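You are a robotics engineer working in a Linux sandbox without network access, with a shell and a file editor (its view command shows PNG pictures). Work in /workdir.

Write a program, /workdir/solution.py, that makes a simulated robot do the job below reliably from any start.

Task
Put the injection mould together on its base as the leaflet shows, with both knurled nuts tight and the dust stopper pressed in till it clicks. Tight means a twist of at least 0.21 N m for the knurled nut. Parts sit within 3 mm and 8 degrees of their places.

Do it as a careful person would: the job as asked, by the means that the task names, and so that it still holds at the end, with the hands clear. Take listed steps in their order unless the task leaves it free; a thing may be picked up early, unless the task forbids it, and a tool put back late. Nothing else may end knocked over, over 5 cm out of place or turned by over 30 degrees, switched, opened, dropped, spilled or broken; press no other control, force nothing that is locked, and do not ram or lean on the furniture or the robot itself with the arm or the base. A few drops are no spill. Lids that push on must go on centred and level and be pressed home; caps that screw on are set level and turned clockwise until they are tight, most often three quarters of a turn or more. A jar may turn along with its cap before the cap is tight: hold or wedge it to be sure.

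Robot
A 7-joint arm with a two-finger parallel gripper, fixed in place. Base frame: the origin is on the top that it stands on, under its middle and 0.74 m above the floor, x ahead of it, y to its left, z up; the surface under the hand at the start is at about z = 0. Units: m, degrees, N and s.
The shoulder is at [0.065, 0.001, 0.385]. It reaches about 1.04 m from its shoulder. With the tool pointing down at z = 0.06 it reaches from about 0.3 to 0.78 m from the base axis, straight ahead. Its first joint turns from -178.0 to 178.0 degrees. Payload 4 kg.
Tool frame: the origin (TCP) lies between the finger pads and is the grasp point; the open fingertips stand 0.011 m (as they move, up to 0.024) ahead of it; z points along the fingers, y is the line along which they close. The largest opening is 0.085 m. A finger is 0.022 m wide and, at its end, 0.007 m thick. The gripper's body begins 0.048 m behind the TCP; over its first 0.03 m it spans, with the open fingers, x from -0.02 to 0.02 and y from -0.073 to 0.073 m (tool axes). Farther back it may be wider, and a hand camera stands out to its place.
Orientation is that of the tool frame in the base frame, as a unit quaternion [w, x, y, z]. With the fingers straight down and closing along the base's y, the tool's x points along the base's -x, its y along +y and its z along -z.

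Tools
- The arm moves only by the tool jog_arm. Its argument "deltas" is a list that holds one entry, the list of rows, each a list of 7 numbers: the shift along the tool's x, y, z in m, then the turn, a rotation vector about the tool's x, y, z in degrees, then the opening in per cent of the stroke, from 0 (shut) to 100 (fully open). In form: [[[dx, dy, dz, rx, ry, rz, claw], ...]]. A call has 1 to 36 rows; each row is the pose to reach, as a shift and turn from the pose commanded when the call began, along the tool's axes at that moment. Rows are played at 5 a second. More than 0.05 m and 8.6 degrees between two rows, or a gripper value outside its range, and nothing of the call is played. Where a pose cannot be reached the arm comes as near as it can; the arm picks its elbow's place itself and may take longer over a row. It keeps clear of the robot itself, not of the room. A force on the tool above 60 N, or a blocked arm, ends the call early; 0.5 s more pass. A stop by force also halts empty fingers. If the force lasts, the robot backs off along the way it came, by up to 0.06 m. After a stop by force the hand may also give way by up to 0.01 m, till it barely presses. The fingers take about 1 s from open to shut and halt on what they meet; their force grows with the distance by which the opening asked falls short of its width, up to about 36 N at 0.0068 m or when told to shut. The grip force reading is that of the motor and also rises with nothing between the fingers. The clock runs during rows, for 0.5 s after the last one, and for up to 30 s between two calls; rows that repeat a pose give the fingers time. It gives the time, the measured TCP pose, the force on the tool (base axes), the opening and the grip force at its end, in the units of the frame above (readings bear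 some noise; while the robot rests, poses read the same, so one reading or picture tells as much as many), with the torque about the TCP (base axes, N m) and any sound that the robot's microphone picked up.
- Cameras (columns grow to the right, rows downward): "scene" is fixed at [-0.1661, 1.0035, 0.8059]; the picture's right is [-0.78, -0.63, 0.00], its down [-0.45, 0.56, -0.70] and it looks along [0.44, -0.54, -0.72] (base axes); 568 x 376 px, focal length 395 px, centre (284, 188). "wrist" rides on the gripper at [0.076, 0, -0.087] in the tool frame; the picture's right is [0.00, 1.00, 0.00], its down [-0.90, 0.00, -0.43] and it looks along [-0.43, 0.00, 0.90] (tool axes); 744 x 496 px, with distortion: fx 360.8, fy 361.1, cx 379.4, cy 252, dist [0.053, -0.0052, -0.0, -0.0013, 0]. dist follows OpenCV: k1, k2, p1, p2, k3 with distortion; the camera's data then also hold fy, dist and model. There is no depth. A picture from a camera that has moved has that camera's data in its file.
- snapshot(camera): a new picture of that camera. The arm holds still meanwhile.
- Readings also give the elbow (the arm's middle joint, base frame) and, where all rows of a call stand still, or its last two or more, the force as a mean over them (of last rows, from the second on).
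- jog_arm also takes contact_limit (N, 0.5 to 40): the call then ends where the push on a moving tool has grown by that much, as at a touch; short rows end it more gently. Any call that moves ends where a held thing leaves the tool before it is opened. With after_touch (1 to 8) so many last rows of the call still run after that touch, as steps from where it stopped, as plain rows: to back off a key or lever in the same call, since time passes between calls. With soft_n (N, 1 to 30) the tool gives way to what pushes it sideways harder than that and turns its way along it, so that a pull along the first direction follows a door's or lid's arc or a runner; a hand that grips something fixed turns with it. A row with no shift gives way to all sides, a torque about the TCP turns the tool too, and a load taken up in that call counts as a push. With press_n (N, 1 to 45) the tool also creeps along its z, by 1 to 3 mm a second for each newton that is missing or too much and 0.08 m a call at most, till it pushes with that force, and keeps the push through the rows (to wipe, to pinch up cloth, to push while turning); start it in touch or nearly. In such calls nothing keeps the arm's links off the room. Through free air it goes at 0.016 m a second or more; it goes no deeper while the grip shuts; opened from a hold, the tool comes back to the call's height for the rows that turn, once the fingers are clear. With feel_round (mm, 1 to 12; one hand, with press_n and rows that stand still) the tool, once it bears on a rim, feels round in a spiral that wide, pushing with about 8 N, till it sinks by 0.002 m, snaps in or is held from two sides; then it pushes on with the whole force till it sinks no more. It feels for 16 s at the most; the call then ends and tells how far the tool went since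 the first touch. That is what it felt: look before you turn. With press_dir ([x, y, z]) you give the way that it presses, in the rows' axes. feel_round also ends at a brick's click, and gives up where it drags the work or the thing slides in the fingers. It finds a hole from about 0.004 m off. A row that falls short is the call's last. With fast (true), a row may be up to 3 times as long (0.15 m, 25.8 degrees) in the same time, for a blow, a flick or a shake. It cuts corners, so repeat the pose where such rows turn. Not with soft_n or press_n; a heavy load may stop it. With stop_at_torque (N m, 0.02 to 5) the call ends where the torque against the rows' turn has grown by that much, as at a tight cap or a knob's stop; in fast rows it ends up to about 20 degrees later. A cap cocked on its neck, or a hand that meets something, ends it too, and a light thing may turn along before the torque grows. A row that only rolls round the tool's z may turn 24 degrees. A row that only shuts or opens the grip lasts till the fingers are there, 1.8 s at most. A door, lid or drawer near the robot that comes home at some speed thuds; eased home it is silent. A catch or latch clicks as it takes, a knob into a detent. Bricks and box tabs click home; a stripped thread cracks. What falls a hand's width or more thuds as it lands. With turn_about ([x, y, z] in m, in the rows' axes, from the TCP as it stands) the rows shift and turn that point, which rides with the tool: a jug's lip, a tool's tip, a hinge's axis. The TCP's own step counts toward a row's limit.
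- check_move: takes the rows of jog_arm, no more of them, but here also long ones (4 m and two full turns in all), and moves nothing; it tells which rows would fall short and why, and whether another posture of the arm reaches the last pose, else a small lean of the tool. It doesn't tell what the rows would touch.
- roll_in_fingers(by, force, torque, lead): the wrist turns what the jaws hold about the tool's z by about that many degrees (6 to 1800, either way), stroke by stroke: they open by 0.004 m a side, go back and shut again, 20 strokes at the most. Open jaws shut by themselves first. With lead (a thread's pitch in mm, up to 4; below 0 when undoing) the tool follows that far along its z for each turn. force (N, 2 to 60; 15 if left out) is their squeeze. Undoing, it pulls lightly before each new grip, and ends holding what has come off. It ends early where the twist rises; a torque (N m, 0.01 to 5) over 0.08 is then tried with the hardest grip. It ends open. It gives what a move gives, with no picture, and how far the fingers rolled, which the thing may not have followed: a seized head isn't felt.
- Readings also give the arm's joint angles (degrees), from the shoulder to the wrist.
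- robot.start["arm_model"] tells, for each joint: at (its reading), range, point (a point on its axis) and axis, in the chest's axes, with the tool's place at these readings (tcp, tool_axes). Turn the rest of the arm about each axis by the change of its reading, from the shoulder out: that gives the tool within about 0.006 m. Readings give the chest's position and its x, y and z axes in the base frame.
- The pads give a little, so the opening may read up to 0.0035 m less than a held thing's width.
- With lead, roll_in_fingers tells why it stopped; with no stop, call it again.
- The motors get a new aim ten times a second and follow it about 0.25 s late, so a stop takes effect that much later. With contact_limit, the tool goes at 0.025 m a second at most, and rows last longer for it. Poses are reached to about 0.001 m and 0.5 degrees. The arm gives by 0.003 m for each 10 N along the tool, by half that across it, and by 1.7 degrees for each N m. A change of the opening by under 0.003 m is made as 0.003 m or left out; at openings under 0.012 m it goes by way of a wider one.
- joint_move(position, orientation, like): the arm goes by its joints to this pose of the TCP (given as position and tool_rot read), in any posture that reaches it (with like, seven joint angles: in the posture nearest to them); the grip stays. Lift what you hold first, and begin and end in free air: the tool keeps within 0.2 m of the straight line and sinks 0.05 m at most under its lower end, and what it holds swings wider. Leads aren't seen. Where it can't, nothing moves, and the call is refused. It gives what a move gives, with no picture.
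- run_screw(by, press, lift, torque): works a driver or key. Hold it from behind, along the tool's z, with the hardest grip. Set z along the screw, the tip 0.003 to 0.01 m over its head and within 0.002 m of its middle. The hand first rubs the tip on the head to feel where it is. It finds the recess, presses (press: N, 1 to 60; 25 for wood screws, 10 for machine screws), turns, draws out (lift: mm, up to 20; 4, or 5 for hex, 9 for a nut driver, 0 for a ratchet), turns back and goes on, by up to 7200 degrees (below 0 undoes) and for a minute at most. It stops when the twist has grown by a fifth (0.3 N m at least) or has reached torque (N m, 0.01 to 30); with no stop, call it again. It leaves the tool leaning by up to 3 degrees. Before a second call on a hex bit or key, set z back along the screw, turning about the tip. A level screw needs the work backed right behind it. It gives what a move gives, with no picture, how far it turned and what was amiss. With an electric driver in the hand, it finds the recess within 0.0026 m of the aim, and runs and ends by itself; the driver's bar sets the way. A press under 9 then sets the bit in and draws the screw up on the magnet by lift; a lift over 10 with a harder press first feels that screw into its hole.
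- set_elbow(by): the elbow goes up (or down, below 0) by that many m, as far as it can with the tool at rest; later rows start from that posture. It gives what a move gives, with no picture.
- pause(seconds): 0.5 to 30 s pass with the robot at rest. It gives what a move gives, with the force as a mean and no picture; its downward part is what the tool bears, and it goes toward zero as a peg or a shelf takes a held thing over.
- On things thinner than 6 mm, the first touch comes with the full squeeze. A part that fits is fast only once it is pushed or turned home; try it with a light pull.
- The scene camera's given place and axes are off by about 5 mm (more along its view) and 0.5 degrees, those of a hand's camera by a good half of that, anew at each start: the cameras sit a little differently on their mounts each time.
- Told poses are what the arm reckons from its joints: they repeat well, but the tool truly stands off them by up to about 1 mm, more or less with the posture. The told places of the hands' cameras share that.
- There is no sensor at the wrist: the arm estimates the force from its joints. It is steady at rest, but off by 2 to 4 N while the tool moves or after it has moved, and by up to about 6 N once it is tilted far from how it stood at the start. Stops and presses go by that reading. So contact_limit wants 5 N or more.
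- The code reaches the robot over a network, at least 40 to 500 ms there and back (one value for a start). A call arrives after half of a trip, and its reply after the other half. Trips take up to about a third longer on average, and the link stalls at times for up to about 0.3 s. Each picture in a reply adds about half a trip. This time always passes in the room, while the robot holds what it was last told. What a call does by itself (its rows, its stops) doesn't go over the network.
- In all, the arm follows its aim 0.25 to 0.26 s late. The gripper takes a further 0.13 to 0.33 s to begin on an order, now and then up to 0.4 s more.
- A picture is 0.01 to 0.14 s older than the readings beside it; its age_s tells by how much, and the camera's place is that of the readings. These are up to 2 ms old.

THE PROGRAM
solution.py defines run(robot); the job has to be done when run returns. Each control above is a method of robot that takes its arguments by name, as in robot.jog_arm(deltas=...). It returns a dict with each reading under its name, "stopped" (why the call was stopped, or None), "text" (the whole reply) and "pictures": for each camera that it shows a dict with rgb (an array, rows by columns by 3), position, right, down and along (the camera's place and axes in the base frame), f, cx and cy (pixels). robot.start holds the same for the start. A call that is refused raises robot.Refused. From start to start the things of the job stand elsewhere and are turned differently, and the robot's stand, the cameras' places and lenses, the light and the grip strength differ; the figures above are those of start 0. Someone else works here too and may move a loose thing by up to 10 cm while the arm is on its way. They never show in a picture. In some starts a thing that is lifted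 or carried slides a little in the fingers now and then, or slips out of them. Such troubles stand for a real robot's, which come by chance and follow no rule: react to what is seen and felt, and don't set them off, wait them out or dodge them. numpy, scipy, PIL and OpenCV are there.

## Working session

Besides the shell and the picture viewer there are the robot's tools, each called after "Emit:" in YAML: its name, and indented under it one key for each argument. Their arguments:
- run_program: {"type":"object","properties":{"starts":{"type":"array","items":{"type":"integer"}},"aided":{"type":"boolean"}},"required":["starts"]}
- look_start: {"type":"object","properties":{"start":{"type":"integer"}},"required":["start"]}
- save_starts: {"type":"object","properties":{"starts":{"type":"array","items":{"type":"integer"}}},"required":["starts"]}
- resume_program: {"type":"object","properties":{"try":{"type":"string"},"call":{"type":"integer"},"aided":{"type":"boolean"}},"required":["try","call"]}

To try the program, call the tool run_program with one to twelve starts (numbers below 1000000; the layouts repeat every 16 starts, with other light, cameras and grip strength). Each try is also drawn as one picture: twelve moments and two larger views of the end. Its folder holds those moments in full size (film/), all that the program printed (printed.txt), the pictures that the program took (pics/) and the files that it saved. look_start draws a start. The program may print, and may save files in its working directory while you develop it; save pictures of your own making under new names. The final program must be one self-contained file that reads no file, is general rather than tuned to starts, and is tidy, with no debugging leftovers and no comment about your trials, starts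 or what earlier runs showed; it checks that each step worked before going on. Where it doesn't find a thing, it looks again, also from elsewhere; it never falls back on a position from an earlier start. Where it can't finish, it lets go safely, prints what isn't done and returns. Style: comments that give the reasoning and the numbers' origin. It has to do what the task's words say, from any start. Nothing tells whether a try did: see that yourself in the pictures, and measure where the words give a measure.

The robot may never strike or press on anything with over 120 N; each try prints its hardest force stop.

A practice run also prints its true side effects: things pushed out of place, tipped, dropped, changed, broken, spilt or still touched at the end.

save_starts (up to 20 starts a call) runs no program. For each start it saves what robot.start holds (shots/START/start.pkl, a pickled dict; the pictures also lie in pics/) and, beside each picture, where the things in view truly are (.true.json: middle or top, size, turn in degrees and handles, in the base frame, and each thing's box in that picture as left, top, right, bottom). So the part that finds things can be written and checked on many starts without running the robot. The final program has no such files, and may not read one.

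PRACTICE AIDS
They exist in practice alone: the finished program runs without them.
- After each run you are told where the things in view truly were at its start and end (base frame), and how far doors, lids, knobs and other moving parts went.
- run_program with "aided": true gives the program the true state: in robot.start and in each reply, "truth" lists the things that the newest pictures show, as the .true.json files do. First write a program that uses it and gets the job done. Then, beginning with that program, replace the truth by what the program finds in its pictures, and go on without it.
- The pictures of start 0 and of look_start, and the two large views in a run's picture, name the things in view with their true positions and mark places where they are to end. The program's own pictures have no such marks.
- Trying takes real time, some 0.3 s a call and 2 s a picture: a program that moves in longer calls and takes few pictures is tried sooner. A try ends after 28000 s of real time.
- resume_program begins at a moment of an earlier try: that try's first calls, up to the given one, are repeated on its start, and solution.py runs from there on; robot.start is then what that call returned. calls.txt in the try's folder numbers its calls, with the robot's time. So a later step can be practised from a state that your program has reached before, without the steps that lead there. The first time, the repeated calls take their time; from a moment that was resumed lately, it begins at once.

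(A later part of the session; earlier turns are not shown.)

Emit:
run_program:
  starts: [80,81,82,83,84,85,86,87,88,89]

```text
start 80: the program ran to its end; ended at 412 s after 273 calls; force stops 0; side effects: none; picture: runs/036_start80/film.png
truly, at the start (base frame, m): ejector plate middle [0.435, 0.539, 0.006], turned 32.0 degrees; retainer plate middle [0.128, 0.391, 0.005], turned 122.0 degrees; core plate middle [0.117, 0.577, 0.01], turned -98.0 degrees; cavity plate middle [0.259, 0.628, 0.009], turned 129.0 degrees; ejector pin middle [0.399, 0.372, 0.048], turned -107.0 degrees; ejector pin middle [0.387, 0.334, 0.048], turned -107.0 degrees; ejector pin middle [0.376, 0.296, 0.048], turned -107.0 degrees; ejector pin middle [0.364, 0.257, 0.048], turned -107.0 degrees; spacer block middle [0.237, 0.824, 0.026], turned -75.0 degrees; return spring middle [0.14, 0.026, 0.015], turned -118.0 degrees; core insert middle [0.165, 0.281, 0.01], turned 136.0 degrees; spacer block middle [0.344, 0.835, 0.026], turned 131.0 degrees; return spring middle [0.409, 0.07, 0.015], turned 104.0 degrees; core insert middle [0.351, 0.077, 0.01], turned 54.0 degrees; sprue bush middle [0.386, 0.447, 0.017], turned 36.0 degrees; locating ring middle [0.001, 0.285, 0.006], turned -67.0 degrees
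truly, at the end (base frame, m): ejector plate middle [0.435, 0.539, 0.006], turned 32.0 degrees; retainer plate middle [0.128, 0.391, 0.005], turned 122.0 degrees; core plate middle [0.117, 0.577, 0.01], turned -98.0 degrees; cavity plate middle [0.259, 0.628, 0.009], turned 129.0 degrees; ejector pin middle [0.399, 0.372, 0.048], turned -107.0 degrees; ejector pin middle [0.387, 0.334, 0.048], turned -107.0 degrees; ejector pin middle [0.376, 0.296, 0.048], turned -107.0 degrees; ejector pin middle [0.364, 0.257, 0.048], turned -107.0 degrees; spacer block middle [0.237, 0.824, 0.026], turned -75.0 degrees; core insert middle [0.165, 0.281, 0.01], turned 136.0 degrees; spacer block middle [0.344, 0.835, 0.026], turned 131.0 degrees; return spring middle [0.409, 0.07, 0.015], turned 104.0 degrees; core insert middle [0.351, 0.077, 0.01], turned 54.0 degrees; sprue bush middle [0.386, 0.447, 0.017], turned 36.0 degrees; locating ring middle [0.001, 0.285, 0.006], turned -67.0 degrees; knurled nut middle [0.259, 0.252, 0.008], turned -126.0 degrees
Trying again: the mould's base is not in sight.
Trying again: the mould's base is not in sight.
Trying again: the mould's base is not in sight.
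Trying again: the mould's base is not in sight.
Trying again: the mould's base is not in sight.
Trying again: the mould's base is not in sight.
Trying again: the mould's base is not in sight.
Trying again: the mould's base is not in sight.
Trying again: the mould's base is not in sight.
Trying again: the mould's base is not in sight.
Trying again: the mould's base is not in sight.
Trying again: the mould's base is not in sight.
Trying again: the mould's base is not in sight.
Stopped: the spacer could not be put in. Not done: spacer, spacer, ejector, pin, pin, pin, pin, retainer, spring, spring, core, insert, insert, cavity, nut, nut, bush, ring, stopper.

start 81: the program ran to its end; ended at 1739 s after 590 calls; force stops 0; side effects: none; picture: runs/036_start81/film.png
truly, at the start (base frame, m): ejector plate middle [0.257, 0.378, 0.006], turned -75.0 degrees; retainer plate middle [0.424, 0.373, 0.005], turned -18.0 degrees; core plate middle [0.38, 0.084, 0.01], turned 156.0 degrees; cavity plate middle [0.149, 0.472, 0.009], turned -88.0 degrees; ejector pin middle [0.593, 0.394, 0.048], turned 1.0 degrees; ejector pin middle [0.633, 0.394, 0.048], turned 1.0 degrees; ejector pin middle [0.673, 0.395, 0.048], turned 1.0 degrees; ejector pin middle [0.713, 0.395, 0.048], turned 1.0 degrees; spacer block middle [0.035, 0.431, 0.026], turned 43.0 degrees; return spring middle [0.578, 0.159, 0.015], turned 70.0 degrees; core insert middle [0.869, 0.114, 0.01], turned -28.0 degrees; spacer block middle [0.065, 0.258, 0.026], turned -133.0 degrees; return spring middle [0.51, 0.13, 0.015], turned -22.0 degrees; core insert middle [0.657, 0.154, 0.01], turned 91.0 degrees; sprue bush middle [0.64, 0.323, 0.017], turned 61.0 degrees; locating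 ring middle [0.628, 0.247, 0.006], turned -6.0 degrees
truly, at the end (base frame, m): ejector plate middle [0.476, 0.235, 0.026], turned -180.0 degrees; retainer plate middle [0.476, 0.235, 0.037], turned 0.0 degrees; core plate middle [0.476, 0.235, 0.082], turned -180.0 degrees; cavity plate middle [0.476, 0.235, 0.101], turned 180.0 degrees; spacer block middle [0.406, 0.235, 0.046], turned -1.0 degrees; spacer block middle [0.546, 0.235, 0.046], turned -180.0 degrees; sprue bush middle [0.476, 0.236, 0.109], turned 51.0 degrees; locating ring middle [0.476, 0.235, 0.116], turned -9.0 degrees; knurled nut middle [0.546, 0.235, 0.118], turned -47.0 degrees; knurled nut middle [0.406, 0.235, 0.118], turned -85.0 degrees; dust stopper middle [0.476, 0.236, 0.129], turned -148.0 degrees; pin block middle [0.702, 0.395, 0.012], turned 1.0 degrees; leaflet middle [0.476, 0.619, 0.133], turned 0.0 degrees
Trying again: the retainer is no longer there.
The mould is together, both nuts are tight and the stopper has clicked in.

start 82: the program ran to its end; ended at 1240 s after 486 calls; force stops 0; side effects: none; picture: runs/036_start82/film.png
truly, at the start (base frame, m): ejector plate middle [0.849, 0.207, 0.006], turned 91.0 degrees; retainer plate middle [0.464, 0.301, 0.005], turned 127.0 degrees; core plate middle [0.541, 0.388, 0.01], turned 154.0 degrees; cavity plate middle [0.684, 0.209, 0.009], turned -133.0 degrees; ejector pin middle [0.408, -0.052, 0.048], turned -128.0 degrees; ejector pin middle [0.383, -0.083, 0.048], turned -128.0 degrees; ejector pin middle [0.358, -0.114, 0.048], turned -128.0 degrees; ejector pin middle [0.334, -0.146, 0.048], turned -128.0 degrees; spacer block middle [0.674, 0.416, 0.026], turned 137.0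 degrees; return spring middle [0.59, 0.13, 0.015], turned -173.0 degrees; core insert middle [0.246, -0.024, 0.01], turned -44.0 degrees; spacer block middle [0.582, 0.022, 0.026], turned -109.0 degrees; return spring middle [0.54, -0.115, 0.015], turned 92.0 degrees; core insert middle [0.312, 0.017, 0.01], turned -62.0 degrees; sprue bush middle [0.48, -0.178, 0.017], turned 58.0 degrees; locating ring middle [0.405, -0.324, 0.006], turned -18.0 degrees
truly, at the end (base frame, m): ejector plate middle [0.466, 0.134, 0.026], turned -135.0 degrees; retainer plate middle [0.466, 0.134, 0.037], turned -135.0 degrees; core plate middle [0.465, 0.134, 0.082], turned -135.0 degrees; cavity plate middle [0.684, 0.209, 0.009], turned -133.0 degrees; ejector pin middle [0.444, 0.128, 0.064], turned -22.0 degrees; ejector pin middle [0.473, 0.156, 0.064], turned -120.0 degrees; spacer block middle [0.515, 0.184, 0.046], turned 45.0 degrees; core insert middle [0.451, 0.12, 0.092], turned 45.0 degrees; spacer block middle [0.417, 0.084, 0.046], turned -135.0 degrees; core insert middle [0.312, 0.017, 0.01], turned -62.0 degrees; sprue bush middle [0.48, -0.178, 0.017], turned 58.0 degrees; locating ring middle [0.405, -0.324, 0.006], turned -18.0 degrees; knurled nut middle [0.317, 0.095, 0.008], turned -76.0 degrees; knurled nut middle [0.41, 0.21, 0.008], turned 49.0 degrees; dust stopper middle [0.374, 0.033, 0.01], turned 115.0 degrees; pin block middle [0.339, -0.138, 0.012], turned -128.0 degrees
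Trying again: the insert is not where it seemed to be.
Trying again: the insert is not where it seemed to be.
Trying again: the insert is not where it seemed to be.
Trying again: the insert is not where it seemed to be.
Trying again: the insert is not where it seemed to be.
Trying again: the insert is not where it seemed to be.
Trying again: the insert is not where it seemed to be.
Trying again: the insert is not where it seemed to be.
Trying again: the insert is not where it seemed to be.
Trying again: the insert is not where it seemed to be.
Stopped: the insert could not be put in. Not done: insert, cavity, nut, nut, bush, ring, stopper.

start 83: the program ran to its end; ended at 1486 s after 558 calls; force stops 0; side effects: none; picture: runs/036_start83/film.png
truly, at the start (base frame, m): ejector plate middle [0.498, 0.112, 0.006], turned -15.0 degrees; retainer plate middle [0.583, -0.223, 0.005], turned 2.0 degrees; core plate middle [0.289, -0.112, 0.01], turned -85.0 degrees; cavity plate middle [0.263, 0.116, 0.009], turned -35.0 degrees; ejector pin middle [0.61, -0.027, 0.048], turned -50.0 degrees; ejector pin middle [0.636, -0.058, 0.048], turned -50.0 degrees; ejector pin middle [0.662, -0.088, 0.048], turned -50.0 degrees; ejector pin middle [0.688, -0.119, 0.048], turned -50.0 degrees; spacer block middle [0.295, 0.208, 0.026], turned 105.0 degrees; return spring middle [0.494, -0.029, 0.015], turned 145.0 degrees; core insert middle [0.463, -0.3, 0.01], turned 8.0 degrees; spacer block middle [0.24, 0.014, 0.026], turned -33.0 degrees; return spring middle [0.791, -0.098, 0.015], turned -156.0 degrees; core insert middle [0.823, -0.253, 0.01], turned 166.0 degrees; sprue bush middle [0.694, -0.014, 0.017], turned 155.0 degrees; locating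 ring middle [0.549, -0.35, 0.006], turned 138.0 degrees
truly, at the end (base frame, m): ejector plate middle [0.432, -0.1, 0.026], turned -45.0 degrees; retainer plate middle [0.433, -0.1, 0.037], turned -45.0 degrees; core plate middle [0.432, -0.1, 0.082], turned -45.0 degrees; cavity plate middle [0.432, -0.099, 0.101], turned -45.0 degrees; spacer block middle [0.382, -0.05, 0.046], turned -45.0 degrees; spacer block middle [0.482, -0.149, 0.046], turned -45.0 degrees; sprue bush middle [0.432, -0.1, 0.109], turned 139.0 degrees; locating ring middle [0.432, -0.1, 0.116], turned 152.0 degrees; knurled nut middle [0.383, -0.05, 0.118], turned -18.0 degrees; knurled nut middle [0.482, -0.149, 0.118], turned -36.0 degrees; dust stopper middle [0.432, -0.1, 0.129], turned 20.0 degrees; pin block middle [0.681, -0.111, 0.012], turned -50.0 degrees; leaflet middle [0.703, 0.172, 0.133], turned -45.0 degrees
The mould is together, both nuts are tight and the stopper has clicked in.

start 84: the program ran to its end; ended at 1737 s after 607 calls; force stops 0; side effects: none; picture: runs/036_start84/film.png
truly, at the start (base frame, m): ejector plate middle [0.256, 0.323, 0.006], turned -74.0 degrees; retainer plate middle [0.337, 0.113, 0.005], turned -12.0 degrees; core plate middle [0.274, -0.111, 0.01], turned 124.0 degrees; cavity plate middle [0.466, 0.182, 0.009], turned 133.0 degrees; ejector pin middle [0.644, -0.047, 0.048], turned -50.0 degrees; ejector pin middle [0.67, -0.078, 0.048], turned -50.0 degrees; ejector pin middle [0.696, -0.109, 0.048], turned -50.0 degrees; ejector pin middle [0.721, -0.139, 0.048], turned -50.0 degrees; spacer block middle [0.514, 0.032, 0.026], turned 76.0 degrees; return spring middle [0.574, 0.057, 0.015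], turned 55.0 degrees; core insert middle [0.592, -0.27, 0.01], turned 80.0 degrees; spacer block middle [0.226, 0.049, 0.026], turned -171.0 degrees; return spring middle [0.506, -0.344, 0.015], turned 178.0 degrees; core insert middle [0.512, -0.467, 0.01], turned 143.0 degrees; sprue bush middle [0.539, -0.069, 0.017], turned -165.0 degrees; locating ring middle [0.69, -0.452, 0.006], turned -2.0 degrees
truly, at the end (base frame, m): ejector plate middle [0.467, -0.135, 0.026], turned 135.0 degrees; retainer plate middle [0.467, -0.135, 0.037], turned -45.0 degrees; core plate middle [0.467, -0.135, 0.082], turned 135.0 degrees; cavity plate middle [0.467, -0.135, 0.101], turned 135.0 degrees; spacer block middle [0.517, -0.185, 0.046], turned -45.0 degrees; spacer block middle [0.418, -0.086, 0.046], turned 135.0 degrees; sprue bush middle [0.468, -0.135, 0.109], turned 165.0 degrees; locating ring middle [0.468, -0.135, 0.116], turned -9.0 degrees; knurled nut middle [0.517, -0.185, 0.118], turned 132.0 degrees; knurled nut middle [0.418, -0.086, 0.118], turned -63.0 degrees; dust stopper middle [0.468, -0.135, 0.129], turned 34.0 degrees; pin block middle [0.715, -0.132, 0.012], turned -50.0 degrees; leaflet middle [0.739, 0.136, 0.133], turned -45.0 degrees
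Trying again: the spring slipped from the fingers.
Trying again: the ring slipped from the fingers.
The mould is together, both nuts are tight and the stopper has clicked in.

start 85: the program ran to its end; ended at 2814 s after 720 calls; force stops 0; side effects: none; picture: runs/036_start85/film.png
truly, at the start (base frame, m): ejector plate middle [0.466, 0.188, 0.006], turned 114.0 degrees; retainer plate middle [0.594, 0.011, 0.005], turned -54.0 degrees; core plate middle [0.302, -0.088, 0.01], turned -5.0 degrees; cavity plate middle [0.423, 0.016, 0.009], turned -19.0 degrees; ejector pin middle [0.689, -0.106, 0.048], turned -45.0 degrees; ejector pin middle [0.717, -0.134, 0.048], turned -45.0 degrees; ejector pin middle [0.745, -0.162, 0.048], turned -45.0 degrees; ejector pin middle [0.774, -0.191, 0.048], turned -45.0 degrees; spacer block middle [0.338, 0.291, 0.026], turned -25.0 degrees; return spring middle [0.496, -0.418, 0.015], turned -170.0 degrees; core insert middle [0.864, -0.326, 0.01], turned -126.0 degrees; spacer block middle [0.262, 0.155, 0.026], turned 13.0 degrees; return spring middle [0.681, -0.379, 0.015], turned -30.0 degrees; core insert middle [0.768, -0.351, 0.01], turned -76.0 degrees; sprue bush middle [0.653, -0.165, 0.017], turned -17.0 degrees; locating ring middle [0.549, -0.319, 0.006], turned 126.0 degrees
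truly, at the end (base frame, m): retainer plate middle [0.503, -0.17, 0.037], turned -45.0 degrees; core plate middle [0.502, -0.17, 0.082], turned -45.0 degrees; cavity plate middle [0.502, -0.17, 0.101], turned -45.0 degrees; spacer block middle [0.552, -0.22, 0.046], turned -45.0 degrees; sprue bush middle [0.683, -0.214, 0.012], turned -64.0 degrees; locating ring middle [0.549, -0.319, 0.006], turned 126.0 degrees; knurled nut middle [0.453, -0.121, 0.118], turned -75.0 degrees; knurled nut middle [0.552, -0.22, 0.118], turned 171.0 degrees; dust stopper middle [0.641, -0.263, 0.01], turned -110.0 degrees; pin block middle [0.766, -0.184, 0.012], turned -45.0 degrees; leaflet middle [0.774, 0.108, 0.133], turned -45.0 degrees
Trying again: the bush is no longer there.
Trying again: the bush is no longer there.
Trying again: the bush is no longer there.
Trying again: the bush is no longer there.
Trying again: the bush is no longer there.
Trying again: the bush is no longer there.
Trying again: the bush is no longer there.
Trying again: the bush is no longer there.
Trying again: the bush is no longer there.
Trying again: the bush is no longer there.
Stopped: the bush could not be put in. Not done: bush, ring, stopper.

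start 86: the program ran to its end; ended at 1188 s after 543 calls; force stops 0; side effects: none; picture: runs/036_start86/film.png
truly, at the start (base frame, m): ejector plate middle [0.301, 0.371, 0.006], turned -157.0 degrees; retainer plate middle [0.376, 0.275, 0.005], turned 127.0 degrees; core plate middle [0.197, 0.119, 0.01], turned -51.0 degrees; cavity plate middle [0.331, 0.149, 0.009], turned -27.0 degrees; ejector pin middle [0.468, 0.065, 0.048], turned -42.0 degrees; ejector pin middle [0.498, 0.038, 0.048], turned -42.0 degrees; ejector pin middle [0.528, 0.011, 0.048], turned -42.0 degrees; ejector pin middle [0.557, -0.015, 0.048], turned -42.0 degrees; spacer block middle [0.202, 0.286, 0.026], turned -148.0 degrees; return spring middle [0.344, -0.253, 0.015], turned 28.0 degrees; core insert middle [0.522, -0.096, 0.01], turned -91.0 degrees; spacer block middle [0.174, -0.08, 0.026], turned 165.0 degrees; return spring middle [0.364, -0.14, 0.015], turned -67.0 degrees; core insert middle [0.318, -0.197, 0.01], turned -148.0 degrees; sprue bush middle [0.469, -0.208, 0.017], turned 64.0 degrees; locating ring middle [0.598, 0.053, 0.006], turned -132.0 degrees
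truly, at the end (base frame, m): ejector plate middle [0.362, -0.029, 0.026], turned 135.0 degrees; retainer plate middle [0.362, -0.029, 0.037], turned -45.0 degrees; core plate middle [0.361, -0.029, 0.082], turned -45.0 degrees; cavity plate middle [0.335, 0.154, 0.009], turned -33.0 degrees; spacer block middle [0.312, 0.02, 0.046], turned 136.0 degrees; core insert middle [0.473, -0.115, 0.01], turned -89.0 degrees; spacer block middle [0.411, -0.079, 0.046], turned 135.0 degrees; core insert middle [0.318, -0.197, 0.01], turned -148.0 degrees; sprue bush middle [0.469, -0.208, 0.017], turned 64.0 degrees; locating ring middle [0.598, 0.053, 0.006], turned -132.0 degrees; knurled nut middle [0.657, -0.331, 0.008], turned 163.0 degrees; knurled nut middle [0.725, -0.187, 0.008], turned -145.0 degrees; dust stopper middle [0.65, -0.199, 0.01], turned 78.0 degrees; foam pad middle [-0.469, 0.695, 0.045], turned 45.0 degrees; trimmed frame middle [-0.313, 0.536, 0.018], turned -42.0 degrees; trimmed frame middle [-0.174, 0.662, 0.018], turned 133.0 degrees
Trying again: the spring is no longer there.
Trying again: the insert is no longer there.
Trying again: the arm did not get there.
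Trying again: the arm did not get there.
Trying again: the arm did not get there.
Trying again: the arm did not get there.
Trying again: the arm did not get there.
Trying again: the arm did not get there.
Trying again: the arm did not get there.
Trying again: the arm did not get there.
Trying again: the arm did not get there.
Trying again: the arm did not get there.
Trying again: the arm did not get there.
Trying again: the arm did not get there.
Stopped: the insert could not be put in. Not done: insert, insert, cavity, nut, nut, bush, ring, stopper.

start 87: the program ran to its end; ended at 1569 s after 618 calls; force stops 0; side effects: none; picture: runs/036_start87/film.png
truly, at the start (base frame, m): ejector plate middle [0.238, 0.339, 0.006], turned -66.0 degrees; retainer plate middle [0.428, 0.367, 0.005], turned -86.0 degrees; core plate middle [0.392, 0.026, 0.01], turned 155.0 degrees; cavity plate middle [0.238, 0.176, 0.009], turned -27.0 degrees; ejector pin middle [0.591, 0.306, 0.048], turned -3.0 degrees; ejector pin middle [0.631, 0.304, 0.048], turned -3.0 degrees; ejector pin middle [0.671, 0.302, 0.048], turned -3.0 degrees; ejector pin middle [0.711, 0.3, 0.048], turned -3.0 degrees; spacer block middle [0.136, 0.313, 0.026], turned 47.0 degrees; return spring middle [0.573, 0.412, 0.015], turned 112.0 degrees; core insert middle [0.883, 0.326, 0.01], turned -25.0 degrees; spacer block middle [0.021, 0.261, 0.026], turned 126.0 degrees; return spring middle [0.446, 0.265, 0.015], turned 142.0 degrees; core insert middle [0.529, 0.035, 0.01], turned 109.0 degrees; sprue bush middle [0.637, 0.413, 0.017], turned 67.0 degrees; locating ring middle [0.932, 0.139, 0.006], turned -8.0 degrees
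truly, at the end (base frame, m): ejector plate middle [0.476, 0.185, 0.026], turned 180.0 degrees; retainer plate middle [0.476, 0.185, 0.037], turned 180.0 degrees; core plate middle [0.476, 0.184, 0.082], turned 180.0 degrees; cavity plate middle [0.476, 0.185, 0.101], turned 0.0 degrees; spacer block middle [0.406, 0.185, 0.046], turned 0.0 degrees; spacer block middle [0.546, 0.184, 0.046], turned 0.0 degrees; sprue bush middle [0.476, 0.185, 0.109], turned 66.0 degrees; locating ring middle [0.477, 0.185, 0.116], turned -22.0 degrees; knurled nut middle [0.406, 0.185, 0.118], turned 16.0 degrees; knurled nut middle [0.546, 0.185, 0.118], turned 99.0 degrees; dust stopper middle [0.476, 0.185, 0.129], turned -100.0 degrees; pin block middle [0.701, 0.301, 0.012], turned -3.0 degrees; leaflet middle [0.476, 0.569, 0.133], turned 0.0 degrees
Trying again: the insert slipped from the fingers.
Trying again: the nut slipped from the fingers.
The mould is together, both nuts are tight and the stopper has clicked in.

start 88: the program ran to its end; ended at 1448 s after 559 calls; force stops 0; side effects: none; picture: runs/036_start88/film.png
truly, at the start (base frame, m): ejector plate middle [0.413, 0.161, 0.006], turned 11.0 degrees; retainer plate middle [0.521, 0.001, 0.005], turned 46.0 degrees; core plate middle [0.216, -0.158, 0.01], turned -57.0 degrees; cavity plate middle [0.266, 0.123, 0.009], turned -25.0 degrees; ejector pin middle [0.597, -0.08, 0.048], turned -20.0 degrees; ejector pin middle [0.634, -0.094, 0.048], turned -20.0 degrees; ejector pin middle [0.672, -0.107, 0.048], turned -20.0 degrees; ejector pin middle [0.71, -0.121, 0.048], turned -20.0 degrees; spacer block middle [0.157, 0.305, 0.026], turned 146.0 degrees; return spring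 middle [0.587, 0.104, 0.015], turned 63.0 degrees; core insert middle [0.445, 0.061, 0.01], turned 160.0 degrees; spacer block middle [0.383, 0.373, 0.026], turned 58.0 degrees; return spring middle [0.62, -0.216, 0.015], turned -155.0 degrees; core insert middle [0.452, -0.371, 0.01], turned -12.0 degrees; sprue bush middle [0.589, -0.011, 0.017], turned 172.0 degrees; locating ring middle [0.45, -0.269, 0.006], turned 22.0 degrees
truly, at the end (base frame, m): ejector plate middle [0.433, -0.1, 0.026], turned -45.0 degrees; retainer plate middle [0.433, -0.1, 0.037], turned -45.0 degrees; core plate middle [0.431, -0.1, 0.082], turned -45.0 degrees; cavity plate middle [0.432, -0.099, 0.101], turned -45.0 degrees; spacer block middle [0.382, -0.05, 0.046], turned -45.0 degrees; spacer block middle [0.482, -0.149, 0.046], turned -45.0 degrees; sprue bush middle [0.433, -0.099, 0.109], turned 157.0 degrees; locating ring middle [0.432, -0.099, 0.116], turned 7.0 degrees; knurled nut middle [0.383, -0.05, 0.118], turned 153.0 degrees; knurled nut middle [0.482, -0.149, 0.118], turned -123.0 degrees; dust stopper middle [0.433, -0.099, 0.129], turned 19.0 degrees; pin block middle [0.7, -0.117, 0.012], turned -20.0 degrees; leaflet middle [0.712, 0.166, 0.133], turned -44.0 degrees
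The mould is together, both nuts are tight and the stopper has clicked in.

start 89: the program ran to its end; ended at 1612 s after 577 calls; force stops 0; side effects: none; picture: runs/036_start89/film.png
truly, at the start (base frame, m): ejector plate middle [0.057, 0.524, 0.006], turned -141.0 degrees; retainer plate middle [0.325, 0.377, 0.005], turned 16.0 degrees; core plate middle [0.234, 0.055, 0.01], turned -75.0 degrees; cavity plate middle [0.16, 0.293, 0.009], turned -30.0 degrees; ejector pin middle [0.484, 0.382, 0.048], turned 0.0 degrees; ejector pin middle [0.524, 0.382, 0.048], turned 0.0 degrees; ejector pin middle [0.564, 0.382, 0.048], turned 0.0 degrees; ejector pin middle [0.604, 0.382, 0.048], turned 0.0 degrees; spacer block middle [0.065, 0.405, 0.026], turned -77.0 degrees; return spring middle [0.7, 0.217, 0.015], turned -100.0 degrees; core insert middle [0.625, 0.29, 0.01], turned 93.0 degrees; spacer block middle [0.157, 0.395, 0.026], turned -90.0 degrees; return spring middle [0.753, 0.356, 0.015], turned 85.0 degrees; core insert middle [0.501, 0.145, 0.01], turned -102.0 degrees; sprue bush middle [0.533, 0.45, 0.017], turned 53.0 degrees; locating ring middle [0.526, 0.058, 0.006], turned 26.0 degrees
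truly, at the end (base frame, m): ejector plate middle [0.376, 0.235, 0.026], turned 0.0 degrees; retainer plate middle [0.376, 0.235, 0.037], turned 0.0 degrees; core plate middle [0.376, 0.235, 0.082], turned 180.0 degrees; cavity plate middle [0.376, 0.235, 0.101], turned -180.0 degrees; spacer block middle [0.446, 0.235, 0.046], turned 180.0 degrees; spacer block middle [0.306, 0.235, 0.046], turned -180.0 degrees; sprue bush middle [0.377, 0.236, 0.109], turned 37.0 degrees; locating ring middle [0.377, 0.235, 0.116], turned 46.0 degrees; knurled nut middle [0.306, 0.235, 0.118], turned -150.0 degrees; knurled nut middle [0.446, 0.235, 0.118], turned 87.0 degrees; dust stopper middle [0.377, 0.236, 0.129], turned 120.0 degrees; pin block middle [0.594, 0.382, 0.012], turned 0.0 degrees; leaflet middle [0.359, 0.596, 0.133], turned 1.0 degrees
The mould is together, both nuts are tight and the stopper has clicked in.
```

```bash
cd /workdir && ls && ls runs | tail -30 && wc -l src/*.py && cat dev/keep.sh && cat dev/build.py && df -h . | tail -1 && nproc
```

```text
data
dev
pics
runs
shots
solution.py
src
start0
027_start62
027_start63
027_start65
027_start70
030_start60
031_start18
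031_start19
031_start25
031_start27
031_start31
031_start48
032_start18
032_start19
032_start27
032_start4
032_start6
032_start8
033_start8
034_start8
035_start8
036_start80
036_start81
036_start82
036_start83
036_start84
036_start85
036_start86
036_start87
036_start88
036_start89
    72 src/a_geom.py
   143 src/b_shape.py
    67 src/c_parts.py
    28 src/d_hand.py
   224 src/e_fit.py
   359 src/f_find.py
   182 src/g_arm.py
   209 src/h_plan.py
   239 src/i_bench.py
   507 src/j_job.py
  2030 total
#!/bin/bash
# keep the pictures of runs safe, named by picture number
for r in "$@"; do mkdir -p /workdir/data/$r; n=0; for f in $(ls /workdir/runs/$r/pics/*_wrist.png | grep -v '/000_' | sort -V); do n=$((n+1)); cp -n $f /workdir/data/$r/$(printf %03d $n).png; done; done
for r in "$@"; do cp -n /workdir/runs/$r/pics/000_scene.png /workdir/data/$r/scene.png; cp -n /workdir/runs/$r/pics/000_scene.json /workdir/data/$r/scene.json; done
import os,glob,sys,re,pickle
src=''.join(open(f).read() for f in sorted(glob.glob('/workdir/src/[a-z]_*.py')))
if sys.argv[1:]==['final']:
    src=''.join(l for l in src.splitlines(True) if not l.rstrip().endswith('# DEV'))
else:
    st=None
    if sys.argv[1:]:
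        st=open(f'/workdir/runs/{sys.argv[1]}/state{int(sys.argv[2]):02d}.pkl','rb').read(); t=pickle.loads(st)[5]
        print('time',t); print(''.join(l for l in open(f'/workdir/runs/{sys.argv[1]}/calls.txt') if any(abs(float(x)-t)<1.0 for x in re.findall(r'\d+\.\d+',l)[:1]))[:900])
    src+='\n'+open('/workdir/dev/hooks.py').read()+f'\nSTATE={st!r}\n'
    if os.environ.get('EXP'): src+=open(os.environ['EXP']).read()
    src+='''
_run=run
def run(robot):
    try: _run(robot)
    except BaseException: log(_tb.format_exc()); print(_tb.format_exc()[-400:])
'''
open('/workdir/solution.py','w').write(src)
/dev/vda        252G   15G   68G  18% /
2
```

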